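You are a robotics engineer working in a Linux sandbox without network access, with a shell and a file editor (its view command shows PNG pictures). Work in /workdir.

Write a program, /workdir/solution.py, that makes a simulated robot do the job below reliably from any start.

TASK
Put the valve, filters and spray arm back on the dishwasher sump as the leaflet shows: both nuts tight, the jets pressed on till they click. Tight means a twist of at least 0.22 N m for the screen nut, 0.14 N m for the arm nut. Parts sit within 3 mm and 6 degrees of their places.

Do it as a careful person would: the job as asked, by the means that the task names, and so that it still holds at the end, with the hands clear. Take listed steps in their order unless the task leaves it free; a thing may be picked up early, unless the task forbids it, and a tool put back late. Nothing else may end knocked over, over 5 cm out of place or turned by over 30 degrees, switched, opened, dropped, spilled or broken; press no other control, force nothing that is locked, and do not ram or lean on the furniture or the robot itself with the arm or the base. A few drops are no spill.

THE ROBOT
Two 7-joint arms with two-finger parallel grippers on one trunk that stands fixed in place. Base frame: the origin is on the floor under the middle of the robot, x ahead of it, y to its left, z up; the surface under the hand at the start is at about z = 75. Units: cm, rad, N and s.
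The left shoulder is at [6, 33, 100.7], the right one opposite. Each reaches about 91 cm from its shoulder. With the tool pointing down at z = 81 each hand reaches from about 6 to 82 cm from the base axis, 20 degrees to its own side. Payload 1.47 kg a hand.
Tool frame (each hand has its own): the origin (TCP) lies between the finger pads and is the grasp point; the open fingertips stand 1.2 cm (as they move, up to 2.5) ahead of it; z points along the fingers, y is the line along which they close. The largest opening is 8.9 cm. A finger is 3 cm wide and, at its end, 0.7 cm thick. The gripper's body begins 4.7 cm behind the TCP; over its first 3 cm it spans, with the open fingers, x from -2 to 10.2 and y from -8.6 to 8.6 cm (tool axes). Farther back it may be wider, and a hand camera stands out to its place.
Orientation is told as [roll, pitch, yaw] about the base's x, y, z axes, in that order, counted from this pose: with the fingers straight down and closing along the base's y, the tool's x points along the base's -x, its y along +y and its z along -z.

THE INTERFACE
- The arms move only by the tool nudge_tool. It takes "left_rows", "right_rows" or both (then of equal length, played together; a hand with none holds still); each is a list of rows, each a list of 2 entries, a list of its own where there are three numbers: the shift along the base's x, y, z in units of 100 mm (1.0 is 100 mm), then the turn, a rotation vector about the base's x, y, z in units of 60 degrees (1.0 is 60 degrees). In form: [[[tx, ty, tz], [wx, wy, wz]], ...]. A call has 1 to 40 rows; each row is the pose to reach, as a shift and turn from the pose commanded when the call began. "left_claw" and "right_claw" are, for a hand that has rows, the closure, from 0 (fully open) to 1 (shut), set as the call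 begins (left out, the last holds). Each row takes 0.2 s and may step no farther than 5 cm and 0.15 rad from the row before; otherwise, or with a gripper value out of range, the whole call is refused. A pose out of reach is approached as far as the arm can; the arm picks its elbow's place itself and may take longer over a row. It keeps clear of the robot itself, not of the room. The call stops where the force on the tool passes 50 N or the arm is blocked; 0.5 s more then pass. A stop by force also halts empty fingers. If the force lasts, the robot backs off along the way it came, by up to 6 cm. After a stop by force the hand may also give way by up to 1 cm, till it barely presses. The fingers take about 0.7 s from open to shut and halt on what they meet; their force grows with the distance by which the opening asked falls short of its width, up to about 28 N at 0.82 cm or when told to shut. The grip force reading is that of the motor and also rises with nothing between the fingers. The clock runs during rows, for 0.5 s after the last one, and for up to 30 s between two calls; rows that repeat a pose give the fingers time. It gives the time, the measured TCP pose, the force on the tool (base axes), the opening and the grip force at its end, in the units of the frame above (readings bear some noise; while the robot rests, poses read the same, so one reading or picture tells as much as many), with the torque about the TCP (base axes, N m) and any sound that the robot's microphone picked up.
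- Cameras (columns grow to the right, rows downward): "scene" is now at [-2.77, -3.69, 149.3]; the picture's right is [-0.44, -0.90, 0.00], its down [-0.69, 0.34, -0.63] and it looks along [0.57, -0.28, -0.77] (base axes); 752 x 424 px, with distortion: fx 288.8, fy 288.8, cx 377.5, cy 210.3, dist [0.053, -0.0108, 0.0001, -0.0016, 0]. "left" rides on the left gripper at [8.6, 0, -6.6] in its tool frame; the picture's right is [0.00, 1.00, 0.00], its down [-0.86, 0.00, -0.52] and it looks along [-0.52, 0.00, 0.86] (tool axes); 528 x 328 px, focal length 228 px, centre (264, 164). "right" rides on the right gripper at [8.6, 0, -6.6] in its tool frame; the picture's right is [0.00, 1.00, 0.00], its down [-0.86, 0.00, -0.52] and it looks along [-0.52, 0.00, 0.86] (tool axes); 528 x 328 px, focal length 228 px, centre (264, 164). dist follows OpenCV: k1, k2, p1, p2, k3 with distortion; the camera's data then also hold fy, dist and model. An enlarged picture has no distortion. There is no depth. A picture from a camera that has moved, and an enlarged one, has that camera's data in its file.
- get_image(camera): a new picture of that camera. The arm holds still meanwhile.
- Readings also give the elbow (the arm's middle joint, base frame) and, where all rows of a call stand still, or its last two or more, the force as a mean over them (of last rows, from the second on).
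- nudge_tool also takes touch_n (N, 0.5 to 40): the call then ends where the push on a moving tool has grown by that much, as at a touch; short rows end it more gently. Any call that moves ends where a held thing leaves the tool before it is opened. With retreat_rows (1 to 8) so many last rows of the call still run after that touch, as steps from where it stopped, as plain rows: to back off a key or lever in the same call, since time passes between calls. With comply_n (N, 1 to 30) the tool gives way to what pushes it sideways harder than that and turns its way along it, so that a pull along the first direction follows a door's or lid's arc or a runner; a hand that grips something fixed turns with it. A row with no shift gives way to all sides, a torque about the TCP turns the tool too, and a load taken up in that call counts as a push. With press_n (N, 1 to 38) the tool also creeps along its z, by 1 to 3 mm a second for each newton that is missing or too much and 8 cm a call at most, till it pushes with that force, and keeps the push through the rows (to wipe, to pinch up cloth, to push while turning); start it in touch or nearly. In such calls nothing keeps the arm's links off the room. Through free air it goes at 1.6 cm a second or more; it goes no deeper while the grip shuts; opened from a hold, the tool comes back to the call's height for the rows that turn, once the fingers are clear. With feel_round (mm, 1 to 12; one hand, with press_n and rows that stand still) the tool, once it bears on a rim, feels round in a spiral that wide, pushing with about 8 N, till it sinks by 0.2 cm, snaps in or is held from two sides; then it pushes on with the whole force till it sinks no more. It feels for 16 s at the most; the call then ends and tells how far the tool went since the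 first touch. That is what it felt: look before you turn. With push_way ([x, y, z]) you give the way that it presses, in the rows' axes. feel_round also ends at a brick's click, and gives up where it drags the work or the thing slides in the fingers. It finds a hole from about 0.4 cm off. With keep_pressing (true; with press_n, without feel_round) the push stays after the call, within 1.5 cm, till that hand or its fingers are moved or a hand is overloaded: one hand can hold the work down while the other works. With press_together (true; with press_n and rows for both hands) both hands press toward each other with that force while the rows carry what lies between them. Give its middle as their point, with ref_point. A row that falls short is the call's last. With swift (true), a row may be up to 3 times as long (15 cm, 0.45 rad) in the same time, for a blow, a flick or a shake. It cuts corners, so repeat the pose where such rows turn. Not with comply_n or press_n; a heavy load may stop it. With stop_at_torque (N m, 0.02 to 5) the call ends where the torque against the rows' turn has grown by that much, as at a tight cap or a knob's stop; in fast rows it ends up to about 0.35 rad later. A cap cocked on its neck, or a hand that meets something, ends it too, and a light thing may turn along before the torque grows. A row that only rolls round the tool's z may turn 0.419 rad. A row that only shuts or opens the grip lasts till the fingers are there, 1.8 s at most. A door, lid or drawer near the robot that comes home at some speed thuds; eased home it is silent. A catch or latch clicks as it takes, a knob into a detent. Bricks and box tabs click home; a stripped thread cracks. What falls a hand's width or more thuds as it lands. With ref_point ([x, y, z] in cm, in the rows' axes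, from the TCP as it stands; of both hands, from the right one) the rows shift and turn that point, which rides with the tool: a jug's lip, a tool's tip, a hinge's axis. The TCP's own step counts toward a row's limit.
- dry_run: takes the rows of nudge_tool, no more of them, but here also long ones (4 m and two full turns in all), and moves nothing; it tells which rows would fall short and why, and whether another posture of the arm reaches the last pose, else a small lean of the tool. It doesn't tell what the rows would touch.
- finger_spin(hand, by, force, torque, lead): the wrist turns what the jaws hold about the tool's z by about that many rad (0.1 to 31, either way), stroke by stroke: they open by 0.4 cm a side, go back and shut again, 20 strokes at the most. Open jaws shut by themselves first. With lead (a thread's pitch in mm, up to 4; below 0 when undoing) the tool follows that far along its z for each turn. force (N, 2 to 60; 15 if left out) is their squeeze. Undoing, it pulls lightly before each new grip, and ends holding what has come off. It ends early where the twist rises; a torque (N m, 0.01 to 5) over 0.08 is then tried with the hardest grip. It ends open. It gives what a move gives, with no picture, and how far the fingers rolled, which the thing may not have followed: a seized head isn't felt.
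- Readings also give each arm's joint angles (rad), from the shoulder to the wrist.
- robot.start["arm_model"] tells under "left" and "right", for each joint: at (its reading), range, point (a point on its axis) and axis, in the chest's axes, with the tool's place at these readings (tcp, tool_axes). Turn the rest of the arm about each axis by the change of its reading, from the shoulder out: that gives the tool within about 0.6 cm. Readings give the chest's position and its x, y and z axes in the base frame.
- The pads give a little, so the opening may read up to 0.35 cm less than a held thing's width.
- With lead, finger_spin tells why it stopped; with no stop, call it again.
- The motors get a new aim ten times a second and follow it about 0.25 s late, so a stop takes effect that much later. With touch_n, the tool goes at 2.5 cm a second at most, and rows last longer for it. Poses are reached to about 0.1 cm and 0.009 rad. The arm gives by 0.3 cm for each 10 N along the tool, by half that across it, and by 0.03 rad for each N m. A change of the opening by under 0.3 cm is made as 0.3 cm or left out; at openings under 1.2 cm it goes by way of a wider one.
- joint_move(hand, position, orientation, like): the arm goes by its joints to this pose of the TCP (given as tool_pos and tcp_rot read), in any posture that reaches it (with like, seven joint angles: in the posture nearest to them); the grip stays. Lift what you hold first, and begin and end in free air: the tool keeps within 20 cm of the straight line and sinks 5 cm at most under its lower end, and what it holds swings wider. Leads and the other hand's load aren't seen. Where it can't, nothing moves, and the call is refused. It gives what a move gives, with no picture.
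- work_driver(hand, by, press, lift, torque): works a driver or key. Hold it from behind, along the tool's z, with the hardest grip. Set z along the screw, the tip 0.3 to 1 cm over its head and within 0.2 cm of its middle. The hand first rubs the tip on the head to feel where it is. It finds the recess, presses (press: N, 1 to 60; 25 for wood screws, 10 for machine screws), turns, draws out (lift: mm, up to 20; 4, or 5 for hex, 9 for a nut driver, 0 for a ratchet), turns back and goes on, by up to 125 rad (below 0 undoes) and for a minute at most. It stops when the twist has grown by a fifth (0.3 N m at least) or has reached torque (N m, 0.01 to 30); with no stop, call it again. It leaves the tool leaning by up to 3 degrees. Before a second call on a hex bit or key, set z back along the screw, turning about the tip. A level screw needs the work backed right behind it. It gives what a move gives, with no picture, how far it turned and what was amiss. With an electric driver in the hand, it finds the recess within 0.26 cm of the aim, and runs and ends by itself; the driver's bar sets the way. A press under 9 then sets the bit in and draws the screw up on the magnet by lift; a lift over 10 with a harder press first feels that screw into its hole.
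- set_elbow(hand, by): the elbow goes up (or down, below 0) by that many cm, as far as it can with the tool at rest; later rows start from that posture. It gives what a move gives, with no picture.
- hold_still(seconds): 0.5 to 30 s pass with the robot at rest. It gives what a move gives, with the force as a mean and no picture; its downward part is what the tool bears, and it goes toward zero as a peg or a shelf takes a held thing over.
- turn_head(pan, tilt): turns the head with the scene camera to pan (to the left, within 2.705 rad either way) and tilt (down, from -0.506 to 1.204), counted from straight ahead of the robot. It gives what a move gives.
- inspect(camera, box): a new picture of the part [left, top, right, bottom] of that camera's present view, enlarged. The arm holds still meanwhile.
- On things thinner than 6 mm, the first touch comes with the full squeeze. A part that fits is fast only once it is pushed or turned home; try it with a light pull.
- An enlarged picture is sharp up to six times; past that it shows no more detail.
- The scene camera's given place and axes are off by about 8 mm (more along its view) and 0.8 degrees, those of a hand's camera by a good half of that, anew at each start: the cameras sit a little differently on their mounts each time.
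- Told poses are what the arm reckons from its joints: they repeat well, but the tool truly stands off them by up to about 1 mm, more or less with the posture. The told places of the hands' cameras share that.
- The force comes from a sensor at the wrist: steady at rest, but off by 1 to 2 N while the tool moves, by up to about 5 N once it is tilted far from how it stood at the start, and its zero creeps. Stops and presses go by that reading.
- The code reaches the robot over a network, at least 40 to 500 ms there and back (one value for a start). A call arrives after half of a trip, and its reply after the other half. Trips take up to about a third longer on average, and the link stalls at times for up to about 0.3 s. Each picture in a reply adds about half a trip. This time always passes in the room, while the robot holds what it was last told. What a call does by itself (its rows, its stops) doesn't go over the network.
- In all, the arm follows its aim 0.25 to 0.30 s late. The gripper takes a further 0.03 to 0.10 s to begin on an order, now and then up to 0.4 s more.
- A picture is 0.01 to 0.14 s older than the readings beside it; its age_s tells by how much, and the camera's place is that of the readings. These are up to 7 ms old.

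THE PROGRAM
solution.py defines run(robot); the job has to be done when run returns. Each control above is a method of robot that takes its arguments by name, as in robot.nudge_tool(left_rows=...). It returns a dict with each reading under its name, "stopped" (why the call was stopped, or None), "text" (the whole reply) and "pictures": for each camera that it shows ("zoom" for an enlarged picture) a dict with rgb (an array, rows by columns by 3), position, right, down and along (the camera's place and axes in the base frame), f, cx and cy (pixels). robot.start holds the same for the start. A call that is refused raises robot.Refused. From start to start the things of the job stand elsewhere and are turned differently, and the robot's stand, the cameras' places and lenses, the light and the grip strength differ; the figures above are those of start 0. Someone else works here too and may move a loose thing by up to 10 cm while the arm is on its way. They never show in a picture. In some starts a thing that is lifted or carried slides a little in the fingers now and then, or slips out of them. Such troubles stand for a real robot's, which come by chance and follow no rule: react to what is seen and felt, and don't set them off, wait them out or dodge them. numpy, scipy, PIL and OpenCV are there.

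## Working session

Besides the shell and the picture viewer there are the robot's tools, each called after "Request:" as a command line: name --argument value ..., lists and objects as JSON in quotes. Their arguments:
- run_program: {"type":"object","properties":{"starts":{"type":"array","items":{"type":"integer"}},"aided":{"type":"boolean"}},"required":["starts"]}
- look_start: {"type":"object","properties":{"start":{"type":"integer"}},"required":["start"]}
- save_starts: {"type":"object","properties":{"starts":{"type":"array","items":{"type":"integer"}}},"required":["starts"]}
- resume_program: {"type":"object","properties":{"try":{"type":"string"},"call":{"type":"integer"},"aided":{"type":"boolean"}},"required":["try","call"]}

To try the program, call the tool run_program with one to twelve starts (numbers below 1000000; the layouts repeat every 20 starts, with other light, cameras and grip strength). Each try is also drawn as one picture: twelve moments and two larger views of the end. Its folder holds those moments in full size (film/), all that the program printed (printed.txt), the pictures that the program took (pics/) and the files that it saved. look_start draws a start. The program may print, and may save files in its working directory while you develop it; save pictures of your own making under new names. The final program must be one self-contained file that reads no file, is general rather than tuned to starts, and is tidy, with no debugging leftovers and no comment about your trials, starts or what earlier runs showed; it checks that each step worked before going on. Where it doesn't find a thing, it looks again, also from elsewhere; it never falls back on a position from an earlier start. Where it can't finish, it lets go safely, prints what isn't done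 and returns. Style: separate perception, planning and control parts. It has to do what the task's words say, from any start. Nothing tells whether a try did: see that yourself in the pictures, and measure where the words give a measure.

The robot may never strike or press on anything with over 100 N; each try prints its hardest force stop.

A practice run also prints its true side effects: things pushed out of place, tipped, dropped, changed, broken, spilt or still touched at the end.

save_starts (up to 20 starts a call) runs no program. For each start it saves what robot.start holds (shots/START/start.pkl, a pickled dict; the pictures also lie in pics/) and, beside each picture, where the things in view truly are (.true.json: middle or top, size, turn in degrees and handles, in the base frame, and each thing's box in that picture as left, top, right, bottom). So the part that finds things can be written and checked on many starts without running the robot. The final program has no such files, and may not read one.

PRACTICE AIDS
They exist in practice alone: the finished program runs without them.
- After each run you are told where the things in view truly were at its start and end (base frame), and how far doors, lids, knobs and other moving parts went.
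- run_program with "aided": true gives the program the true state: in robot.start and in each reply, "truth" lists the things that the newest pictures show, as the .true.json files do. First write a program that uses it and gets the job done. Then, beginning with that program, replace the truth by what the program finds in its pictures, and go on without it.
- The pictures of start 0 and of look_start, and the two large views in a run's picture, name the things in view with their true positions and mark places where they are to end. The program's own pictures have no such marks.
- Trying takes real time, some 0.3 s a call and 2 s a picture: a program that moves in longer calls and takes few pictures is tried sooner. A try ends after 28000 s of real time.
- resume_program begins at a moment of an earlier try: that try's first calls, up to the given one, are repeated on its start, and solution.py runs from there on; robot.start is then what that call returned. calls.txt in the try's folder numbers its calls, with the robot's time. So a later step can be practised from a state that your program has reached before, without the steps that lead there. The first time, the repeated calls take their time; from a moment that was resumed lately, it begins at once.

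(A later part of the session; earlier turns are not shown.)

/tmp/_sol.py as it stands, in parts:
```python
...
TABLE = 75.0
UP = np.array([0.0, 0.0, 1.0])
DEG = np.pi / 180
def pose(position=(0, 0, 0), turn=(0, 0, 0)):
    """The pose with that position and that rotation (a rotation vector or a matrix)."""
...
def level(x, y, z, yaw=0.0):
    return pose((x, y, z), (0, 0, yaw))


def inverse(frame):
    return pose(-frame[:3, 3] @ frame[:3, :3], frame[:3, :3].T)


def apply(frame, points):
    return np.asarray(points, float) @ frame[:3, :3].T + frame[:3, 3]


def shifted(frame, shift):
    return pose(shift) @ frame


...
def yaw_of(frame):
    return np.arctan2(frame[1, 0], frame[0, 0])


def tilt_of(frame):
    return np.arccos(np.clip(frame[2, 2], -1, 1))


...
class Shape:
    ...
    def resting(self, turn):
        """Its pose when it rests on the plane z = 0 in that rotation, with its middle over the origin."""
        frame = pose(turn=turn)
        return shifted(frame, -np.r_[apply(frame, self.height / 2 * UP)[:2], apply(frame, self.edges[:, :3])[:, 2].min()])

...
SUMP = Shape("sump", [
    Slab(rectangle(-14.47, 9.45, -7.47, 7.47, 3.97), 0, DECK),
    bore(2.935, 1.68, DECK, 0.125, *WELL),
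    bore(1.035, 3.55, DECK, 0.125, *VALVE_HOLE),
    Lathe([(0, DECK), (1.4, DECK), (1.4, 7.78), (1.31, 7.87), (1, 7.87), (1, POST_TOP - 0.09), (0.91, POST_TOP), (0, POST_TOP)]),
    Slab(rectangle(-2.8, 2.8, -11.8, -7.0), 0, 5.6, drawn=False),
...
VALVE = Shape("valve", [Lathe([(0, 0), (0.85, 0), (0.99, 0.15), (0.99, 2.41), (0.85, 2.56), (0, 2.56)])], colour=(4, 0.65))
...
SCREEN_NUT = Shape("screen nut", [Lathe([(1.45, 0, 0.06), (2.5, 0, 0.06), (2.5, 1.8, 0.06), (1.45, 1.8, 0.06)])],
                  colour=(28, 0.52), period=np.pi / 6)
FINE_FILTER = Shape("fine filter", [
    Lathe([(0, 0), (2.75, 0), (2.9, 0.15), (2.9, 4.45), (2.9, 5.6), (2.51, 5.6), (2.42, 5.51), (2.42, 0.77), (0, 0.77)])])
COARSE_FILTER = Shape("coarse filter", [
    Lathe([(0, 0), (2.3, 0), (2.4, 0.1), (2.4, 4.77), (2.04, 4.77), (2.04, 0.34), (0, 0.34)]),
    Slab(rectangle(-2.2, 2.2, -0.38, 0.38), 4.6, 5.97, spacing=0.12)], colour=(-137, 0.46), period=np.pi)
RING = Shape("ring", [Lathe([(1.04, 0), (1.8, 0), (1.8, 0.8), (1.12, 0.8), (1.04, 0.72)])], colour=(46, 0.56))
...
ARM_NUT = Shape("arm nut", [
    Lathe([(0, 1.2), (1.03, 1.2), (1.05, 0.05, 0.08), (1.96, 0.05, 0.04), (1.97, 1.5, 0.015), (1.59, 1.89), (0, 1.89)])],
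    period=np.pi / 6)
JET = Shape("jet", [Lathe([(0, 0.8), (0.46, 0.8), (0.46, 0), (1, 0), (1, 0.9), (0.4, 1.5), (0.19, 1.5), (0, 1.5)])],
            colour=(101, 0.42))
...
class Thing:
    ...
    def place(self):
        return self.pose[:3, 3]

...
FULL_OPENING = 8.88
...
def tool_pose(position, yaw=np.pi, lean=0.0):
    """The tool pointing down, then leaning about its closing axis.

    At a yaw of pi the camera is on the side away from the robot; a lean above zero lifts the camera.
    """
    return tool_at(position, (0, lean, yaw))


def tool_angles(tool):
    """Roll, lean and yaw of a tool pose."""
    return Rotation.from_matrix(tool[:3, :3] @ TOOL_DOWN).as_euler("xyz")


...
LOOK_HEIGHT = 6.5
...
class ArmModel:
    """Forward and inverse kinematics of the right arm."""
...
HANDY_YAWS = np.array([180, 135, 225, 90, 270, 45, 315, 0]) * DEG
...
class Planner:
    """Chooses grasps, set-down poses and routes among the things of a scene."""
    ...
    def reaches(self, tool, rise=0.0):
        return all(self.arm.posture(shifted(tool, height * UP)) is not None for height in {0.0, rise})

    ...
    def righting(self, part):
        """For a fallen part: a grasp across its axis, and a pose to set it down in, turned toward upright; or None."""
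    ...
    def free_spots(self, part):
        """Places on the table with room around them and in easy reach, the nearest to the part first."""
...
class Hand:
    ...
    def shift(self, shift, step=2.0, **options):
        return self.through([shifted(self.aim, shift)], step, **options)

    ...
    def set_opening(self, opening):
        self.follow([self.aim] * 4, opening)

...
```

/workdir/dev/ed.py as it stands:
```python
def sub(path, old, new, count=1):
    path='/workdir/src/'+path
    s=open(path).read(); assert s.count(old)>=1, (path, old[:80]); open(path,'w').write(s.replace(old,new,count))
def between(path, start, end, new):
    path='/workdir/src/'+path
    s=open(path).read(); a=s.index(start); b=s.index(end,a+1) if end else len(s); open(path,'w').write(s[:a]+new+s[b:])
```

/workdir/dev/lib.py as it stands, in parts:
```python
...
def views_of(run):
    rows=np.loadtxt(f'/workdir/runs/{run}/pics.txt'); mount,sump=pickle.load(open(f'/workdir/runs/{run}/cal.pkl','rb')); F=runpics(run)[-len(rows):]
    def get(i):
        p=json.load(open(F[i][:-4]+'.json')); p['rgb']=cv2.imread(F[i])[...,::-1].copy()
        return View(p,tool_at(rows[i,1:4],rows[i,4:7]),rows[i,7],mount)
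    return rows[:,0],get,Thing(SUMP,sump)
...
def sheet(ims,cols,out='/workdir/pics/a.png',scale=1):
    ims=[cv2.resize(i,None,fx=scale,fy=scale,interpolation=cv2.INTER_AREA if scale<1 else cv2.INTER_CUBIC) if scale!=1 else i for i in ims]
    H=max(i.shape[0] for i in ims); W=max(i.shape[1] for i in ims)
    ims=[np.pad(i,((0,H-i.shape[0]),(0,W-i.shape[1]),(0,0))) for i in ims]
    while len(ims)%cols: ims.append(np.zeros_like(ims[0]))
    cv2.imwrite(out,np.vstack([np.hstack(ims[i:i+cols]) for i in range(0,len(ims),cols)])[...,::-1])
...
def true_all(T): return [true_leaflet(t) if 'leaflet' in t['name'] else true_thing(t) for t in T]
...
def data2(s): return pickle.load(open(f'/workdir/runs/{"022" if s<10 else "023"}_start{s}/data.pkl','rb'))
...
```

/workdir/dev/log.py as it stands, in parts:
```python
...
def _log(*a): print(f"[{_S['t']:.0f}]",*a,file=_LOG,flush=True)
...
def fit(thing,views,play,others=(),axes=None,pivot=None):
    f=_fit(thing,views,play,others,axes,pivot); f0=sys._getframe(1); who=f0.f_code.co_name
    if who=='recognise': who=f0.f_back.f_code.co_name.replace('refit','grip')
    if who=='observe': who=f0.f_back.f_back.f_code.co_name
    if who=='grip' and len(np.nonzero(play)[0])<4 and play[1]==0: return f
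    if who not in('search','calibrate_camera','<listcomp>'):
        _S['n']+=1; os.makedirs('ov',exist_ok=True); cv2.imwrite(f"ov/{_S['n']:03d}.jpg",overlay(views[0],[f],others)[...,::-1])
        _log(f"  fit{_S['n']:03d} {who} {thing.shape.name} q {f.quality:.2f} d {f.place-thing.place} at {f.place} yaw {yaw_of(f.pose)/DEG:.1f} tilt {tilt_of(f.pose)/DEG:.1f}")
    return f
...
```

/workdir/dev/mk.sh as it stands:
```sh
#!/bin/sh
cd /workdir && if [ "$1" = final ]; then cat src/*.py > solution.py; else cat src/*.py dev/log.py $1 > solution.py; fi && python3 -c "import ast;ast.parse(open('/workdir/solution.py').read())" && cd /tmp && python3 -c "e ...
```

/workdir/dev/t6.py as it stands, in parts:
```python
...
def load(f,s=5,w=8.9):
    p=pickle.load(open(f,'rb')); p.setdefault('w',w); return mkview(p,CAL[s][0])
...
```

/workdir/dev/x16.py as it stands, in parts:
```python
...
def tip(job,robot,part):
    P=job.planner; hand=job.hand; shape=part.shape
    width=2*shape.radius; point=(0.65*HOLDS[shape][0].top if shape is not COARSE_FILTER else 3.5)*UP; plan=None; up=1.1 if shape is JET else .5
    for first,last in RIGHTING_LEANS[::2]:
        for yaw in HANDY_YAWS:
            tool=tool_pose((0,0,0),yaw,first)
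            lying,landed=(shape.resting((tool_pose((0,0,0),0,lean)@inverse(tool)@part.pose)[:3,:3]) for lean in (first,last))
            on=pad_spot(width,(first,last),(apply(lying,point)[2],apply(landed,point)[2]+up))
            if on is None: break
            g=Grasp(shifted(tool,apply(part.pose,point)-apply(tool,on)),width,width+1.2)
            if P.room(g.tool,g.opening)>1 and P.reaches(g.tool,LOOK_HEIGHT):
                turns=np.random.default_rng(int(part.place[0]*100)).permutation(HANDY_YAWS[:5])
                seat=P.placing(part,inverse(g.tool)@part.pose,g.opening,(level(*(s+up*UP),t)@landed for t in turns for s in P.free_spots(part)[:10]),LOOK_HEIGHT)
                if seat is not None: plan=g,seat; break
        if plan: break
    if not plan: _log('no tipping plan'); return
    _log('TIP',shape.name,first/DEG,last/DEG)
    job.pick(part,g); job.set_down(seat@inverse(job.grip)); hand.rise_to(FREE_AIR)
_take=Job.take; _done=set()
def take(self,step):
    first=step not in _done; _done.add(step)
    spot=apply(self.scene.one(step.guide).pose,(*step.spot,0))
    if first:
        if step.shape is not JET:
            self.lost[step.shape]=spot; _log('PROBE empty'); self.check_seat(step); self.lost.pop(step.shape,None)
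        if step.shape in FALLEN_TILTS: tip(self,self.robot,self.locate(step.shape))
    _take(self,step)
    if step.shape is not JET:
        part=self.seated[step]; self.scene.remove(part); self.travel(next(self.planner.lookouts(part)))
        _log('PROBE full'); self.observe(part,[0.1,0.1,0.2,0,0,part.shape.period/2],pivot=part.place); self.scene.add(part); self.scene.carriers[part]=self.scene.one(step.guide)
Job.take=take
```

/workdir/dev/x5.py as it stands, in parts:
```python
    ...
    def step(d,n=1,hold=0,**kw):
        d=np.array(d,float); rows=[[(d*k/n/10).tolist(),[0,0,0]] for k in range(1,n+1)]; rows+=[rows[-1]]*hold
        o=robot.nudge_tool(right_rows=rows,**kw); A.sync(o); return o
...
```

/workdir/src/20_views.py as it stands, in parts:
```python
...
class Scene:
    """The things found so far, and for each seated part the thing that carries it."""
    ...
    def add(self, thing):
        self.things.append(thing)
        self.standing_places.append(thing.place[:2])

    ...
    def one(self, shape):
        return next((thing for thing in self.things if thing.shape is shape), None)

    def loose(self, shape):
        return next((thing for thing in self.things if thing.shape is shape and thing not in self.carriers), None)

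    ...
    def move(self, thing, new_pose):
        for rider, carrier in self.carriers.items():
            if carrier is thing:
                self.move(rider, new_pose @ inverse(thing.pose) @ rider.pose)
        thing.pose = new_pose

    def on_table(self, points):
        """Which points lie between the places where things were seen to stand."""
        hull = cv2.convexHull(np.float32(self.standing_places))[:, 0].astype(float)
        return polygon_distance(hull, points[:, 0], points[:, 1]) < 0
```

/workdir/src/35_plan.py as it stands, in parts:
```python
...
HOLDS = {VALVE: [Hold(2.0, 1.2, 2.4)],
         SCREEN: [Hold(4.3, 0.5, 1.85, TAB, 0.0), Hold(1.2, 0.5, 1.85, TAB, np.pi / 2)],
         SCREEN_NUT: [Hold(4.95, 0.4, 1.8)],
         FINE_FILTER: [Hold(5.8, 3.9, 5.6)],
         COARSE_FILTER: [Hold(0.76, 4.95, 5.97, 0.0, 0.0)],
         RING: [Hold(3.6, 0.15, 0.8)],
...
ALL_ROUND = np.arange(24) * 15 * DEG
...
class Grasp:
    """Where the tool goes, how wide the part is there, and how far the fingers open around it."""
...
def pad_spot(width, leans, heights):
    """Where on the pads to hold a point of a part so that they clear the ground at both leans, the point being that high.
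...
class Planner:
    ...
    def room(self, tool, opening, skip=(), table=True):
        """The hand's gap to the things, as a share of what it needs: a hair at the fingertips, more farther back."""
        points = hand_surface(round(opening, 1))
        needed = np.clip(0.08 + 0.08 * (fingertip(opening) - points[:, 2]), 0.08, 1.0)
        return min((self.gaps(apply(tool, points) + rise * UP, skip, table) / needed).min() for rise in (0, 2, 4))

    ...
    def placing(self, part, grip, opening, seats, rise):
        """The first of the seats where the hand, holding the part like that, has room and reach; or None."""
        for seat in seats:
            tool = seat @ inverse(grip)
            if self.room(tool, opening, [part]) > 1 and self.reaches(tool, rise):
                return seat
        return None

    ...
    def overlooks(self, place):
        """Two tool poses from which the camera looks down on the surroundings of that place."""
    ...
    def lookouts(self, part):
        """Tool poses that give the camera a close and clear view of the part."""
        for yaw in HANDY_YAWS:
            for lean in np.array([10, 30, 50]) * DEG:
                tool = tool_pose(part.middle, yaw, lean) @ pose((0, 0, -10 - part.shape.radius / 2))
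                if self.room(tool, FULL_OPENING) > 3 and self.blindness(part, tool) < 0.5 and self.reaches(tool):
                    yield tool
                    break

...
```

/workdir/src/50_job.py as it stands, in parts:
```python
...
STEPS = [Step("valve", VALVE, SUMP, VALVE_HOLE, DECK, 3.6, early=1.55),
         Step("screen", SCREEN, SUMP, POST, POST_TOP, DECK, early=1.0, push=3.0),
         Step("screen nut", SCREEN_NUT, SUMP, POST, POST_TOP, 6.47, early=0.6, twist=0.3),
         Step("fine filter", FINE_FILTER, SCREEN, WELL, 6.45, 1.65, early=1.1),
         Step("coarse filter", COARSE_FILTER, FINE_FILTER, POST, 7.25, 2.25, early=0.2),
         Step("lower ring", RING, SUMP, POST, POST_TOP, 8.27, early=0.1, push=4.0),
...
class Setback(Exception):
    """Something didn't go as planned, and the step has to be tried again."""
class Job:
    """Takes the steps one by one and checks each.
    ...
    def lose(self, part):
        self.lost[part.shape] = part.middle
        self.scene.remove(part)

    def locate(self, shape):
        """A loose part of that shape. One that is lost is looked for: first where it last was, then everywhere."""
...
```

```bash
cd /workdir && sed -n '18,60p' runs/035_start3/log.txt | cut -c1-170
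```

```text
[92] PROBE empty
[92] check_seat valve
[124]   fit001 check_seat valve q 0.39 d [ 0.04 -0.06  0.02] at [ 70.04 -26.83  78.62] yaw 0.2 tilt 0.0
[124] TIP valve -29.999999999999996 59.99999999999999
[124] pick valve
[131]   fit002 pick valve q 0.82 d [0.05 0.   0.  ] at [ 42.4  -13.93  75.  ] yaw 0.0 tilt 0.0
[138]   fit003 pick valve q 0.72 d [-0.04  0.    0.  ] at [ 42.37 -13.93  75.  ] yaw 0.0 tilt 0.0
[141]      close_on -> None [ 43.92 -13.92  78.28] [  0. -30. 180.] F [-0.2  0.2  0.3] w 1.97
[142]   fit004 grip valve q 0.56 d [-0.11 -0.01 -0.02] at [ 42.29 -13.94  74.98] yaw 0.0 tilt 0.1
[142] set_down
[142]         truth check valve [ 46.  -24.   78.5] 90.0 90
[148]         truth check valve [ 46. -24.  76.] 90.0 90
[157] take valve
[157] check_seat valve
[165]   search valve 0.40 [ 45.79 -23.91  75.  ] tilt 0
[165] examine valve
[165]   search valve 0.53 [ 44.73 -24.02  75.99] tilt 90
[165] examine valve
[165]   search valve None
[165]   search valve None
[195]   search valve 0.46 [ 45.98 -24.25  75.  ] tilt 0
[195] examine valve
[195]   search valve 0.48 [ 44.59 -23.95  75.99] tilt 90
[195] examine valve
[195]   search valve None
[195]   search valve None
[252]   search valve 0.53 [ 46.15 -24.07  75.  ] tilt 0
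[252] examine valve
[252]   search valve 0.48 [ 44.73 -24.1   75.99] tilt 90
[252] examine valve
[252]   search valve None
[252]   search valve None
[252] !! SETBACK no valve is to be seen
[252] recover
[308]   fit005 follow_sump sump q 0.71 d [-0.07  0.07  0.  ] at [ 64.44 -29.91  75.  ] yaw 0.3 tilt 0.0
[313]   fit006 follow_sump sump q 0.69 d [-0.02  0.02  0.  ] at [ 64.49 -29.96  75.  ] yaw 0.2 tilt 0.0
[313]   fit007 take_stock screen q 0.80 d [-0.02  0.05  0.  ] at [ 85.05 -28.27  75.  ] yaw 175.5 tilt 0.0
[313]   fit008 take_stock spray arm q 0.44 d [ 0.03 -0.08  0.  ] at [ 62.01 -17.04  75.  ] yaw -179.9 tilt 0.0
[313]   fit009 take_stock coarse filter q 0.53 d [ 0.03 -0.1   0.  ] at [ 28.16 -35.87  75.  ] yaw -160.7 tilt 0.0
[313]   fit010 take_stock screen nut q 0.67 d [0.   0.03 0.  ] at [ 42.62 -31.18  75.  ] yaw 11.1 tilt 0.0
[313]   fit011 take_stock fine filter q 0.72 d [-0.02 -0.01  0.  ] at [ 43.24 -46.13  75.  ] yaw 0.0 tilt 0.0
[313]   fit012 take_stock ring q 0.78 d [0.   0.03 0.  ] at [ 28.23 -28.15  75.  ] yaw 0.0 tilt 0.0
[313]   fit013 take_stock ring q 0.80 d [-0.02  0.05  0.  ] at [ 29.38 -17.25  75.  ] yaw 0.0 tilt 0.0
```

```bash
cd /workdir && python3 - <<'EOF'
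exec(open('/workdir/dev/ed.py').read())
sub('35_plan.py','if self.room(tool, FULL_OPENING) > 3 and','if self.room(tool, FULL_OPENING) > 2 and')
s=open('/workdir/dev/x16.py').read()
s+='''
_obs=Job.observe
def observe(self,*a,**k):
    f=_obs(self,*a,**k)
    if sys._getframe(1).f_code.co_name in('check_seat','take'): _log(f'   PROBE quality {f.shape.name} {f.quality:.2f}')
    return f
Job.observe=observe
'''
open('/workdir/dev/x16.py','w').write(s)
EOF
dev/mk.sh dev/x16.py
```

```text
ok
```

Request:
run_program --starts '[3]' --aided true

```text
start 3: the program ran to its end; ended at 1610 s after 729 calls; force stops 0; side effects: none; picture: runs/036_start3/film.png
truly, at the start (base frame, cm): check valve middle [42.4, -13.9, 76.3], turned 37.0 degrees; filter screen middle [87.6, -28.5, 75.9], turned -5.0 degrees; fine filter middle [43.2, -46.1, 77.8], turned -159.0 degrees; coarse filter middle [28.2, -35.8, 78.0], turned 25.0 degrees; thrust ring middle [28.2, -28.1, 75.4], turned -36.0 degrees; spray arm middle [62.0, -17.0, 76.1], turned 180.0 degrees; thrust ring middle [29.4, -17.3, 75.4], turned -74.0 degrees; screen nut middle [42.6, -31.2, 75.9], turned -33.0 degrees; arm nut middle [36.5, -21.3, 76.0], turned -49.0 degrees; spray jet middle [39.4, -38.4, 75.7], turned 112.0 degrees; spray jet middle [34.4, -31.8, 75.7], turned 62.0 degrees; dishwasher leaflet middle [71.4, -61.1, 88.3], turned -175.0 degrees; dishwasher sump middle [62.0, -32.2, 81.4], turned -180.0 degrees
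truly, at the end (base frame, cm): check valve middle [70.0, -26.7, 79.9], turned 145.0 degrees; filter screen middle [62.1, -30.0, 82.1], turned -180.0 degrees; fine filter middle [55.9, -30.0, 79.4], turned -157.0 degrees; coarse filter middle [55.9, -30.1, 80.2], turned 0.0 degrees; thrust ring middle [64.6, -30.0, 83.7], turned -36.0 degrees; spray arm middle [64.5, -30.0, 85.2], turned 0.0 degrees; thrust ring middle [64.5, -30.0, 86.1], turned 105.0 degrees; screen nut middle [64.5, -30.0, 82.4], turned 84.0 degrees; arm nut middle [64.5, -30.0, 87.7], turned 46.0 degrees; spray jet middle [77.3, -30.1, 86.5], turned -16.0 degrees; spray jet middle [51.7, -29.9, 86.5], turned 89.0 degrees; dishwasher sump middle [62.0, -32.1, 81.4], turned -180.0 degrees; dishwasher leaflet middle [71.4, -61.1, 88.3], turned -175.0 degrees
Done.
```

```bash
cd /workdir && sed -n '18,900p' runs/036_start3/log.txt | grep -E "TIP|PROBE q|SETBACK|examine|set_down|take |tilt (90|135|180)$|truth.* (1[0-9][0-9]|[1-9][0-9])$" | grep -v "search.*None" | cut -c1-110 | awk '{$1=$1};1' | head -150
```

```text
[124] PROBE quality valve 0.07
[124] TIP valve -29.999999999999996 59.99999999999999
[141] set_down
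[141] truth check valve [ 46.1 -24.1 78.5] 90.0 90
[147] truth check valve [ 46. -24. 76.] 90.0 90
[157] take valve
[164] examine valve
[170] search valve 0.69 [ 44.73 -24.01 75.99] tilt 90
[184] set_down
[188] truth check valve [ 46. -24. 76.5] 143.0 150
[192] truth check valve [ 44.5 -24. 76.3] 148.0 180
[204] examine valve
[224] truth check valve [ 70. -26.8 87. ] 148.0 180
[230] truth check valve [ 69.9 -26.8 83. ] 148.0 180
[234] truth check valve [ 70. -26.8 81.4] 148.0 180
[236] truth check valve [ 70. -26.8 79.9] 145.0 180
[245] PROBE quality valve 0.64
[248] PROBE quality screen 0.27
[248] take screen
[349] PROBE quality screen 0.58
[353] PROBE quality screen nut 0.05
[353] TIP screen nut -29.999999999999996 59.99999999999999
[372] set_down
[372] truth screen nut [ 44. -26. 80.] 90.0 90
[382] truth screen nut [ 44. -26. 79.2] 90.0 90
[384] truth screen nut [ 43.9 -25.2 77.4] 104.0 90
[390] take screen nut
[397] search screen nut 0.59 [ 44.7 -24.75 77.49] tilt 90
[397] examine screen nut
[405] search screen nut 0.54 [ 44.69 -24.75 77.49] tilt 90
[418] truth screen nut [ 43.8 -24.9 77.4] 104.0 90
[421] set_down
[421] truth screen nut [ 41.9 -32. 78.7] 89.0 20
[428] truth screen nut [ 42. -32. 76.7] 89.0 20
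[444] examine screen nut
[626] PROBE quality screen nut 0.47
[629] PROBE quality fine filter 0.18
[629] TIP fine filter -29.999999999999996 59.99999999999999
[647] set_down
[647] truth fine filter [ 48. -42. 80.2] -93.0 89
[652] truth fine filter [ 48. -42. 77.9] -93.0 89
[661] take fine filter
[669] examine fine filter
[676] search fine filter 0.59 [ 50.83 -41.78 77.9 ] tilt 90
[692] truth fine filter [ 48. -41.7 77.9] -90.0 90
[695] set_down
[716] examine fine filter
[720] search fine filter 0.44 [ 50.05 -46.05 80.6 ] tilt 180
[762] PROBE quality fine filter 0.63
[765] PROBE quality coarse filter 0.02
[765] TIP coarse filter -29.999999999999996 59.99999999999999
[783] set_down
[783] truth coarse filter [ 44. -28. 79.9] 88.0 89
[790] truth coarse filter [ 44. -28.1 77.5] 88.0 89
[794] truth coarse filter [ 44. -27.4 77.4] 89.0 90
[795] truth coarse filter [ 44. -27. 77.4] 89.0 90
[799] take coarse filter
[806] examine coarse filter
[815] search coarse filter 0.43 [ 46.97 -27.01 77.4 ] tilt 90
[815] search coarse filter 0.45 [ 46.97 -27.01 77.4 ] tilt 90
[815] search coarse filter 0.40 [ 46.97 -27.01 77.4 ] tilt 90
[836] set_down
[855] examine coarse filter
[907] PROBE quality coarse filter 0.50
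[910] PROBE quality ring 0.08
[910] take lower ring
[958] PROBE quality ring 0.69
[961] PROBE quality spray arm 0.09
[961] take spray arm
[1029] PROBE quality spray arm 0.47
[1032] PROBE quality ring 0.04
[1032] take upper ring
[1071] PROBE quality ring 0.66
[1074] PROBE quality arm nut 0.09
[1074] TIP arm nut 0.0 48.0
[1120] set_down
[1120] truth arm nut [ 35.9 -22. 79.5] 31.0 48
[1127] truth arm nut [ 36. -22.1 77.1] 31.0 48
[1137] take arm nut
[1145] examine arm nut
[1150] search arm nut 0.28 [ 37.08 -22.91 76.97] tilt 90
[1150] search arm nut 0.37 [ 35.91 -21.31 76.89] tilt 180
[1303] PROBE quality arm nut 0.47
[1303] TIP jet -8.0 48.0
[1347] set_down
[1347] truth spray jet [ 42. -38. 79.4] 53.0 56
[1353] truth spray jet [ 42. -38.1 76.8] 53.0 56
[1362] take first jet
[1377] examine jet
[1382] search jet 0.28 [ 41.84 -39.93 76. ] tilt 90
[1382] search jet 0.35 [ 42.19 -39.19 76.34] tilt 135
[1382] search jet 0.42 [ 42.18 -39.55 76.5 ] tilt 180
[1425] TIP jet 0.0 48.0
[1472] set_down
[1472] truth spray jet [ 34. -32. 79.3] 25.0 48
[1478] truth spray jet [ 34. -32. 76.9] 25.0 48
[1488] take second jet
[1552] examine jet
[1556] search jet 0.33 [ 35.09 -33.66 76. ] tilt 90
[1556] search jet 0.36 [ 35.17 -32.78 76.34] tilt 135
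[1556] search jet 0.43 [ 35.17 -33.14 76.5 ] tilt 180
```

```bash
cd /workdir && grep -n "valve q" runs/036_start3/log.txt | cut -c1-100; ls shots | tr '\n' ' '; cat > dev/t9.py <<'EOF'
exec(open('/workdir/dev/lib.py').read())
ts,get,sump=views_of('036_start3')
sheet([get(abs(ts-t).argmin()).rgb for t in (131,170,209,214)],2)
print([t for t in ts if 125<t<230])
EOF
python3 dev/t9.py
```

```text
20:[124]   fit001 observe valve q 0.29 d [ 0.03 -0.05  0.  ] at [ 70.05 -26.82  78.6 ] yaw 0.0 tilt 
24:[131]   fit002 observe valve q 0.83 d [ 0.07 -0.01  0.  ] at [ 42.4  -13.94  75.  ] yaw 0.0 tilt 
25:[138]   fit003 observe valve q 0.74 d [-0.07  0.01  0.  ] at [ 42.33 -13.93  75.  ] yaw 0.0 tilt 
27:[141]   fit004 grip valve q 0.55 d [-0.11  0.01 -0.01] at [ 42.29 -13.93  74.99] yaw 0.0 tilt 0.0
41:[174]   fit005 observe valve q 0.84 d [0.01 0.02 0.  ] at [ 44.74 -23.98  75.99] yaw -0.3 tilt 90
42:[181]   fit006 observe valve q 0.37 d [-0.01 -0.02  0.  ] at [ 44.73 -24.01  75.99] yaw -0.3 tilt
44:[184]   fit007 grip valve q 0.37 d [-0.14 -0.   -0.08] at [ 44.6  -23.99  75.9 ] yaw -0.9 tilt 89
57:[214]   fit008 observe valve q 0.76 d [-0.03 -0.03  0.  ] at [ 44.46 -23.95  75.  ] yaw 180.0 til
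58:[221]   fit009 observe valve q 0.82 d [ 0.06 -0.    0.  ] at [ 44.52 -23.95  75.  ] yaw 180.0 til
60:[224]   fit010 grip valve q 0.66 d [-0.01  0.04 -0.08] at [ 44.45 -23.91  74.92] yaw -180.0 tilt 
63:[230]   fit011 grip valve q 0.66 d [-0.14 -0.04 -0.16] at [ 69.88 -26.77  85.61] yaw -179.9 tilt 
68:[242]   fit013 observe valve q 0.67 d [-0.01  0.02 -0.01] at [ 69.98 -26.76  78.59] yaw -179.9 ti
70:[245]   fit014 observe valve q 0.65 d [-0.02  0.01 -0.05] at [ 69.97 -26.77  78.55] yaw -179.9 ti
0 1 10 11 12 13 14 15 16 17 18 19 2 3 4 5 6 7 8 9 [np.float64(130.7), np.float64(137.8), np.float64(141.3), np.float64(160.8), np.float64(164.2), np.float64(169.5), np.float64(173.8), np.float64(181.1), np.float64(184.1), np.float64(200.5), np.float64(203.8), np.float64(208.2), np.float64(213.8), np.float64(220.8), np.float64(224.2), np.float64(229.7)]
```

View /workdir/pics/a.png

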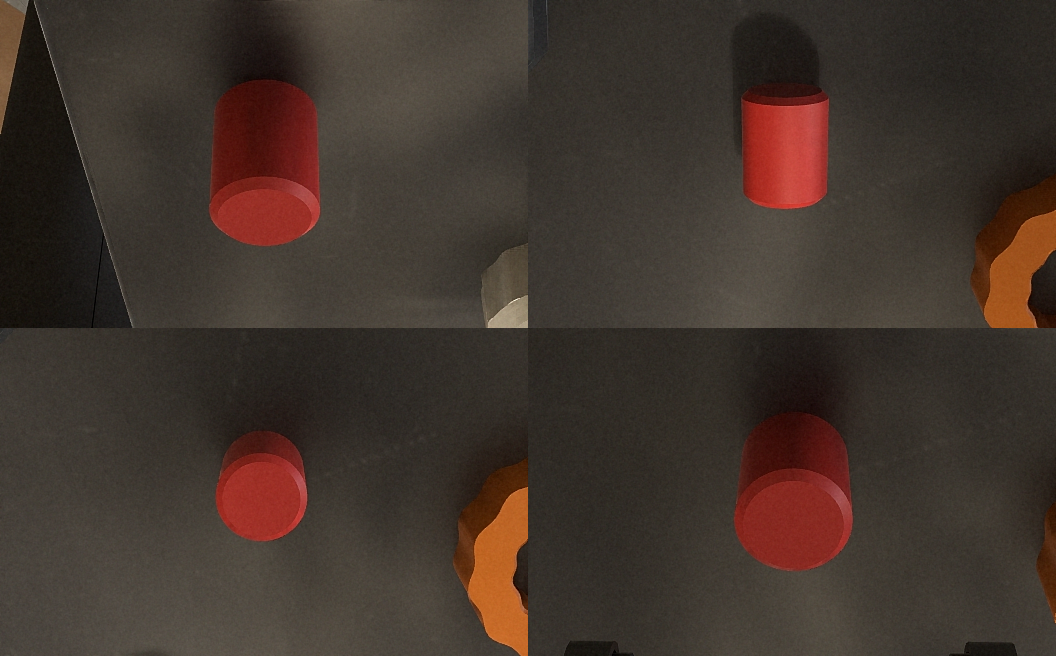

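```bash
cd /workdir && cat > dev/t12.py <<'EOF'
exec(open('/workdir/dev/lib.py').read())
def build(s,stage):
    start=pickle.load(open(f'/workdir/shots/{s}/start.pkl','rb')); T=true_all(data2(s)['truth']); sc=Scene()
    for t in T: sc.add(t)
    sump=sc.one(SUMP)
    for st in STEPS[:stage]:
        p=sc.loose(st.shape); g=sc.one(st.guide); p.pose=level(*apply(g.pose,(*st.spot,0))[:2],TABLE+st.seat,yaw_of(sump.pose)); sc.carriers[p]=g
    return Planner(ArmModel(start),sc),sc
rng=np.random.default_rng(0)
for s in map(int,sys.argv[1:]):
    for stage,tilt in ((0,90),(2,90),(3,90),(4,90),(8,90),(8,180),(9,90),(9,135),(9,180)):
        P,sc=build(s,stage); part=sc.loose(STEPS[stage].shape); line=f'{s} {part.shape.name:13s} {tilt} {part.place[:2].round()} spots {len(P.free_spots(part))}:'; xy=part.place[:2].copy()
        for yaw in rng.uniform(0,90)+np.array([0,90,180,270]) if tilt<180 else [0]:
            part.pose=level(*xy,TABLE,yaw*DEG)@part.shape.resting((0,tilt*DEG,0)); t0=time.time(); r=P.righting(part)
            if r is None: line+=f' | NONE {time.time()-t0:.0f}s'; continue
            g,seat=r; a=tool_angles(g.tool)/DEG; b=tool_angles(seat@inverse(part.pose)@g.tool)/DEG
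            line+=f' | {a[1]:.0f}>{b[1]:.0f} y{b[2]:.0f} {time.time()-t0:.0f}s'
        print(line,flush=True)
EOF
export OMP_NUM_THREADS=1 OPENBLAS_NUM_THREADS=1; (timeout 550 python3 dev/t12.py 7 > /tmp/a.txt 2>&1 &) ; timeout 550 python3 dev/t12.py 3; cat /tmp/a.txt
```

```text
3 valve         90 [ 42. -14.] spots 89: | -30>48 y180 2s | -30>48 y180 2s | -30>48 y180 2s | 0>60 y180 1s
3 screen nut    90 [ 43. -31.] spots 60: | 0>60 y180 0s | -30>60 y180 0s | -12>60 y180 0s | -12>60 y180 0s
3 fine filter   90 [ 43. -46.] spots 59: | -30>60 y180 0s | -30>60 y180 0s | -30>60 y180 0s | -30>60 y180 0s
3 coarse filter 90 [ 28. -36.] spots 76: | -30>60 y180 0s | -30>60 y180 0s | NONE 1s | -30>60 y180 0s
3 arm nut       90 [ 36. -21.] spots 123: | -8>48 y135 14s | -30>48 y135 5s | -30>60 y-135 1s | NONE 9s
3 arm nut       180 [ 36. -21.] spots 123: | 0>48 y135 101s
3 jet           90 [ 39. -38.] spots 156: | -8>48 y90 5s | NONE 0s | -8>48 y90 6s | -8>48 y90 3s
3 jet           135 [ 39. -38.] spots 156: | 0>48 y90 4s | -8>48 y90 4s | -8>48 y90 7s | -8>48 y90 5s
3 jet           180 [ 39. -38.] spots 156: | -8>48 y90 31s
7 valve         90 [ 42. -16.] spots 120: | -22>60 y180 0s | -22>60 y180 0s | -22>60 y180 0s | -8>48 y180 3s
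7 screen nut    90 [ 43. -36.] spots 96: | 0>60 y180 0s | -30>48 y180 2s | -12>60 y180 0s | -12>60 y180 2s
7 fine filter   90 [ 41. -49.] spots 99: | -30>48 y180 4s | -22>60 y-135 2s | -22>60 y-135 2s | -30>48 y180 4s
7 coarse filter 90 [ 26. -40.] spots 112: | -30>48 y135 5s | -30>48 y135 3s | NONE 1s | -30>48 y135 5s
7 arm nut       90 [ 34. -16.] spots 153: | -30>60 y-135 1s | -30>60 y-135 1s | -30>60 y-135 1s | -30>60 y-135 1s
7 arm nut       180 [ 34. -16.] spots 153: | -30>60 y180 0s
7 jet           90 [ 32. -21.] spots 180: | NONE 8s | NONE 8s | NONE 8s | NONE 9s
7 jet           135 [ 32. -21.] spots 180: | NONE 8s | NONE 8s | NONE 8s | NONE 9s
7 jet           180 [ 32. -21.] spots 180: | NONE 69s
```

```bash
cd /workdir && cat > dev/t13.py <<'EOF'
exec(open('/workdir/dev/lib.py').read())
start=pickle.load(open(f'/workdir/shots/3/start.pkl','rb')); P=Planner(ArmModel(start),Scene())
for lean in (60,48,-30):
    print('lean',lean)
    for x in (32,40,48,56):
        print(x,'  '.join(''.join('#' if P.reaches(tool_pose((x,y,78),yaw,lean*DEG),6.5) else '.' for y in (-48,-39,-30,-21,-12)) for yaw in HANDY_YAWS))
print(HANDY_YAWS/DEG)
for z in (76.5,77,77.5,78): print(z,[round(P.room(tool_pose((40,-30,z),np.pi,l*DEG),3.2),2) for l in (-30,-22,48,55,60)])
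EOF
python3 dev/t13.py
```

```text
lean 60
32 .....  .....  .....  .....  .....  .....  .....  .....
40 .....  .....  ....#  .....  .....  .....  .....  .....
48 .##..  ....#  .....  ....#  #....  .....  ....#  .....
56 ####.  ...##  #....  #####  #####  ##...  ..###  .....
lean 48
32 .....  .....  .....  .....  .....  .....  .....  .....
40 .....  ....#  #....  #....  ....#  .....  ....#  .....
48 .##..  ..###  ###.#  #####  #####  #....  ....#  .....
56 #####  #####  #####  #####  #####  ##...  ...##  .....
lean -30
32 #####  #####  #####  #####  #####  ##...  ..###  #...#
40 #####  #####  #####  #####  #####  ####.  #####  #...#
48 #####  #####  #####  #####  #####  #####  #####  #..##
56 #####  #####  #####  #####  #####  #####  #####  ....#
[180. 135. 225.  90. 270.  45. 315.   0.]
76.5 [np.float64(-17.83), np.float64(-17.2), np.float64(-16.65), np.float64(-15.24), np.float64(-13.92)]
77 [np.float64(-11.58), np.float64(-10.95), np.float64(-10.4), np.float64(-8.99), np.float64(-7.67)]
77.5 [np.float64(-5.33), np.float64(-4.7), np.float64(-4.15), np.float64(-2.74), np.float64(-1.42)]
78 [np.float64(0.92), np.float64(1.55), np.float64(2.1), np.float64(3.0), np.float64(2.35)]
```

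```bash
cd /workdir && python3 - <<'EOF'
exec(open('/workdir/dev/ed.py').read())
between('35_plan.py', 'HANDY_YAWS =', '@dataclass', '''HANDY_YAWS = np.array([180, 135, 225, 90, 270, 45, 315, 0]) * DEG
LEANS = np.r_[0, 8, -8, 15, -15, -22, 20:60:2.5] * DEG
# The leans at which a fallen part is picked up and set down, either way round. The last pair only lays it more handily.
RIGHTING_LEANS = [(-30, 60), (-22, 60), (-30, 48), (-12, 60), (-22, 48), (0, 60), (-8, 48), (0, 48), (0, 1)]


''')
between('35_plan.py', '    def righting(self, part):', '    def overlooks(', '''    def righting(self, part):
        """For a fallen part: a grasp across its axis, and a pose to set it down in, turned toward upright; or None."""
        width, tilt = 2 * part.shape.radius, tilt_of(part.pose)
        point = (0.65 if tilt < 2 else 0.35) * HOLDS[part.shape][0].top * UP
        toward_top, spots = np.arctan2(part.pose[1, 2], part.pose[0, 2]), self.free_spots(part)
        for first, last in DEG * np.array([leans[::way] for leans in RIGHTING_LEANS for way in (1, -1)]):
            for yaw in HANDY_YAWS if tilt > 3 else [toward_top + np.pi * (last > first)]:
                tool = tool_pose((0, 0, 0), yaw, first)
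                lying, landed = (part.shape.resting((tool_pose((0, 0, 0), 0, lean) @ inverse(tool) @ part.pose)[:3, :3])
                                 for lean in (first, last))
                on_pads = pad_spot(width, (first, last), (apply(lying, point)[2], apply(landed, point)[2]))
                if on_pads is None:
                    break
                grasp = Grasp(shifted(tool, apply(part.pose, point) - apply(tool, on_pads)), width, width + 1.2)
                if self.room(grasp.tool, grasp.opening) > 1 and self.reaches(grasp.tool, LOOK_HEIGHT):
                    seats = (level(*spot, turn) @ landed for turn in np.arange(90, 271, 45) * DEG for spot in spots)
                    seat = self.placing(part, inverse(grasp.tool) @ part.pose, grasp.opening, seats, LOOK_HEIGHT)
                    if seat is not None:
                        return grasp, seat
                    break
        return None

    def free_spots(self, part):
        """Places on the table with room around them and in easy reach, the nearest to the part first."""
        x, y = np.meshgrid(np.arange(32, 72, 3.0), np.arange(-50, -10, 3.0))
        spots = np.column_stack([x.ravel(), y.ravel(), np.full(x.size, TABLE)])
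        spots = spots[self.scene.on_table(spots)]
        around = part.shape.radius * np.column_stack([np.cos(ALL_ROUND), np.sin(ALL_ROUND), 0 * ALL_ROUND]) + 0.5 * UP
        gaps = np.array([self.gaps(spot + around, [part], table=False).min() for spot in spots])
        order = np.argsort(np.linalg.norm(spots - part.place, axis=1) - 30 * gaps)
        return spots[order[gaps[order] > 1]]

''')
EOF
export OMP_NUM_THREADS=1 OPENBLAS_NUM_THREADS=1; (timeout 550 python3 dev/t12.py 7 12 > /tmp/a.txt 2>&1 &) ; timeout 550 python3 dev/t12.py 3 16; cat /tmp/a.txt
```

```text
3 valve         90 [ 42. -14.] spots 51: | -22>60 y180 2s | -22>60 y180 2s | -22>60 y180 2s | 0>60 y180 3s
3 screen nut    90 [ 43. -31.] spots 29: | 0>60 y180 2s | -30>60 y180 2s | -12>60 y180 2s | -12>60 y180 2s
3 fine filter   90 [ 43. -46.] spots 29: | -30>60 y180 2s | -30>60 y180 2s | -30>60 y180 2s | -30>60 y180 2s
3 coarse filter 90 [ 28. -36.] spots 37: | -30>60 y180 3s | -30>60 y180 3s | NONE 1s | -30>60 y180 3s
3 arm nut       90 [ 36. -21.] spots 63: | -30>60 y90 1s | -30>60 y90 1s | -30>60 y90 1s | -12>60 y90 2s
3 arm nut       180 [ 36. -21.] spots 63: | -30>60 y90 1s
3 jet           90 [ 39. -38.] spots 83: | -12>60 y90 2s | 1>0 y90 1s | -12>60 y90 2s | 0>60 y90 2s
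3 jet           135 [ 39. -38.] spots 83: | 0>60 y90 2s | -12>60 y90 2s | -12>60 y90 2s | -12>60 y90 2s
3 jet           180 [ 39. -38.] spots 83: | -12>60 y90 2s
16 valve         90 [ 43. -11.] spots 57: | -22>60 y90 1s | -22>60 y90 1s | -22>60 y90 1s | -12>60 y90 1s
16 screen nut    90 [ 45. -25.] spots 43: | -30>60 y90 1s | -30>60 y90 1s | -22>60 y90 1s | 0>60 y90 1s
16 fine filter   90 [ 50. -33.] spots 49: | 0>60 y90 1s | 60>-30 y90 0s | -22>60 y90 1s | 0>60 y90 1s
16 coarse filter 90 [ 53. -41.] spots 59: | 0>60 y90 1s | 60>-30 y90 0s | 1>0 y90 0s | -30>60 y90 1s
16 arm nut       90 [ 36. -29.] spots 87: | -30>60 y90 3s | -30>60 y90 2s | 1>0 y90 1s | -30>60 y90 2s
16 arm nut       180 [ 36. -29.] spots 87: | -30>60 y90 2s
16 jet           90 [ 29. -25.] spots 96: | -12>60 y90 2s | 0>60 y90 2s | 0>60 y90 2s | -12>60 y90 2s
16 jet           135 [ 29. -25.] spots 96: | -12>60 y90 2s | -12>60 y90 2s | 1>0 y90 1s | -12>60 y90 2s
16 jet           180 [ 29. -25.] spots 96: | -12>60 y90 2s
7 valve         90 [ 42. -16.] spots 66: | -22>60 y180 3s | -22>60 y180 3s | -22>60 y180 3s | 0>60 y180 4s
7 screen nut    90 [ 43. -36.] spots 50: | 0>60 y180 3s | -30>60 y180 3s | -12>60 y180 3s | -30>60 y180 3s
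7 fine filter   90 [ 41. -49.] spots 47: | -30>60 y180 3s | -30>60 y180 3s | -30>60 y180 3s | -30>60 y180 3s
7 coarse filter 90 [ 26. -40.] spots 58: | -30>60 y180 4s | -30>60 y180 4s | NONE 1s | -30>60 y180 4s
7 arm nut       90 [ 34. -16.] spots 80: | -30>60 y90 1s | -30>60 y90 1s | -30>60 y90 1s | -30>60 y90 1s
7 arm nut       180 [ 34. -16.] spots 80: | -30>60 y90 2s
7 jet           90 [ 32. -21.] spots 94: | -12>60 y90 2s | -12>60 y90 2s | -12>60 y90 2s | -12>60 y90 2s
7 jet           135 [ 32. -21.] spots 94: | -12>60 y90 2s | -12>60 y90 2s | -12>60 y90 2s | -12>60 y90 2s
7 jet           180 [ 32. -21.] spots 94: | -12>60 y90 2s
12 valve         90 [ 50. -27.] spots 43: | NONE 0s | 0>60 y90 0s | -22>60 y90 0s | 1>0 y90 0s
12 screen nut    90 [ 46. -33.] spots 28: | 0>60 y90 1s | -30>60 y90 1s | -12>60 y90 1s | -12>60 y90 1s
12 fine filter   90 [ 42. -17.] spots 33: | -30>60 y90 1s | -30>60 y90 1s | -30>60 y90 1s | -12>60 y90 1s
12 coarse filter 90 [ 41. -45.] spots 44: | -30>60 y90 1s | 1>0 y90 1s | -30>60 y90 1s | NONE 0s
12 arm nut       90 [ 38. -27.] spots 65: | -22>60 y90 2s | -30>60 y90 2s | 1>0 y90 1s | -30>60 y90 2s
12 arm nut       180 [ 38. -27.] spots 65: | -30>60 y90 2s
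```

```bash
cd /workdir && python3 - <<'EOF'
s=open('/workdir/dev/x16.py').read()
s=s.replace("for first,last in RIGHTING_LEANS[::2]:","for first,last in np.array(RIGHTING_LEANS)*DEG:").replace("P.free_spots(part)[:10]),LOOK_HEIGHT)","spots),LOOK_HEIGHT)").replace("width=2*shape.radius;","spots=P.free_spots(part); width=2*shape.radius;")
s=s.replace("if seat is not None: plan=g,seat; break","plan=None if seat is None else (g,seat); break")
s=s[:s.index("_take=Job.take")]+'''_take=Job.take; _done=set()
def take(self,step):
    first=step not in _done; _done.add(step)
    if first and step.shape in (ARM_NUT,JET,VALVE): tip(self,self.robot,self.locate(step.shape))
    _take(self,step)
Job.take=take
_hover=Job.hover; _dropped=set()
def hover(self,step,gap):
    if step.shape in (SCREEN_NUT,FINE_FILTER,COARSE_FILTER,RING) and step not in _dropped:
        _dropped.add(step); rng=np.random.default_rng(int(self.hand.pose[0,3]*100)); seat=_hover(self,step,gap)
        off=np.zeros(3)
        if step.shape is SCREEN_NUT or step.name=='upper ring': off=np.array([-3.5,rng.choice([-3.5,3.5]),0]); self.hand.shift(off); self.hand.shift(-4*UP*(step.shape is SCREEN_NUT))
        else: self.hand.shift(-4.2*UP)
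        _log('DROP',step.name,off); self.hand.set_opening(self.grasp.opening); self.hand.set_opening(self.grasp.opening)
        part,self.held=self.held,None; self.scene.move(part,self.hand.pose@self.grip); self.lose(part); raise Setback('test drop')
    return _hover(self,step,gap)
Job.hover=hover
'''
open('/workdir/dev/x17.py','w').write(s)
EOF
sed -i "s/if who=='observe': who=f0.f_back.f_back.f_code.co_name/if who=='observe': who=f0.f_back.f_back.f_code.co_name/" dev/log.py; dev/mk.sh dev/x17.py
```

```text
ok
```

Request:
run_program --starts '[7,16]' --aided true

```text
start 7: the program ran to its end; ended at 3260 s after 1583 calls; force stops 0; side effects: none; picture: runs/037_start7/film.png
truly, at the start (base frame, cm): check valve middle [41.8, -15.5, 76.3], turned 119.0 degrees; filter screen middle [85.8, -31.8, 75.9], turned 96.0 degrees; fine filter middle [40.7, -49.2, 77.8], turned 15.0 degrees; coarse filter middle [26.5, -39.9, 78.0], turned 107.0 degrees; thrust ring middle [33.9, -27.1, 75.4], turned 93.0 degrees; spray arm middle [61.1, -17.8, 76.1], turned -179.0 degrees; thrust ring middle [27.0, -15.8, 75.4], turned 160.0 degrees; screen nut middle [42.8, -35.6, 75.9], turned 22.0 degrees; arm nut middle [34.1, -16.2, 76.0], turned 85.0 degrees; spray jet middle [31.5, -21.4, 75.7], turned 36.0 degrees; spray jet middle [35.6, -42.8, 75.7], turned -76.0 degrees; dishwasher leaflet middle [73.9, -61.7, 88.3], turned -159.0 degrees; dishwasher sump middle [62.0, -32.2, 81.4], turned -180.0 degrees
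truly, at the end (base frame, cm): check valve middle [70.0, -26.8, 79.9], turned 16.0 degrees; filter screen middle [62.0, -30.1, 82.1], turned 180.0 degrees; fine filter middle [55.8, -30.0, 79.4], turned 13.0 degrees; coarse filter middle [55.8, -30.0, 80.2], turned -179.0 degrees; thrust ring middle [64.5, -30.0, 83.7], turned 97.0 degrees; spray arm middle [64.5, -30.0, 85.2], turned 180.0 degrees; thrust ring middle [64.5, -30.0, 86.1], turned 122.0 degrees; screen nut middle [64.5, -30.0, 82.4], turned 37.0 degrees; arm nut middle [64.5, -30.0, 87.7], turned 95.0 degrees; spray jet middle [49.2, -18.2, 75.8], turned -47.0 degrees; spray jet middle [35.6, -42.8, 75.7], turned -76.0 degrees; dishwasher sump middle [62.0, -32.2, 81.4], turned 180.0 degrees
screen nut: test drop
fine filter: test drop
coarse filter: test drop
lower ring: test drop
upper ring: test drop
first jet: the jet can't be stood up
first jet: the jet can't be stood up
first jet: the jet can't be stood up
first jet: the jet can't be stood up
first jet: the jet can't be stood up
first jet: the jet can't be stood up
first jet: the jet can't be stood up
first jet: the jet can't be stood up
Not done: first jet, second jet, last check

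start 16: the program ran to its end; ended at 597 s after 258 calls; force stops 0; side effects: none; picture: runs/037_start16/film.png
truly, at the start (base frame, cm): check valve middle [43.1, -11.0, 76.3], turned 99.0 degrees; filter screen middle [93.0, -30.5, 75.9], turned -66.0 degrees; fine filter middle [49.9, -33.2, 77.8], turned 166.0 degrees; coarse filter middle [53.1, -40.8, 78.0], turned 2.0 degrees; thrust ring middle [48.7, -11.4, 75.4], turned 127.0 degrees; spray arm middle [69.4, -11.3, 76.1], turned 178.0 degrees; thrust ring middle [30.1, -10.0, 75.4], turned -151.0 degrees; screen nut middle [44.8, -24.6, 75.9], turned 29.0 degrees; arm nut middle [36.5, -28.7, 76.0], turned -41.0 degrees; spray jet middle [28.6, -25.1, 75.7], turned -63.0 degrees; spray jet middle [38.1, -35.5, 75.7], turned 169.0 degrees; dishwasher leaflet middle [65.8, -58.3, 88.3], turned 175.0 degrees; dishwasher sump middle [67.0, -27.2, 81.4], turned -180.0 degrees
truly, at the end (base frame, cm): check valve middle [46.9, -38.0, 76.0], turned 90.0 degrees; filter screen middle [93.0, -30.5, 75.9], turned -66.0 degrees; fine filter middle [49.9, -33.2, 77.8], turned 166.0 degrees; coarse filter middle [53.1, -40.8, 78.0], turned 2.0 degrees; thrust ring middle [48.7, -11.4, 75.4], turned 127.0 degrees; spray arm middle [69.4, -11.3, 76.1], turned 178.0 degrees; thrust ring middle [30.1, -10.0, 75.4], turned -151.0 degrees; screen nut middle [44.8, -24.6, 75.9], turned 29.0 degrees; arm nut middle [36.5, -28.7, 76.0], turned -41.0 degrees; spray jet middle [28.6, -25.1, 75.7], turned -63.0 degrees; spray jet middle [38.1, -35.5, 75.7], turned 169.0 degrees; dishwasher leaflet middle [65.8, -58.3, 88.3], turned 175.0 degrees; dishwasher sump middle [67.0, -27.2, 81.4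], turned -180.0 degrees
valve: the valve can't be stood up
valve: the valve can't be stood up
valve: the valve can't be stood up
valve: the valve can't be stood up
valve: the valve can't be stood up
valve: the valve can't be stood up
valve: the valve can't be stood up
valve: the valve can't be stood up
Not done: valve, screen, screen nut, fine filter, coarse filter, lower ring, spray arm, upper ring, arm nut, first jet, second jet, last check
```

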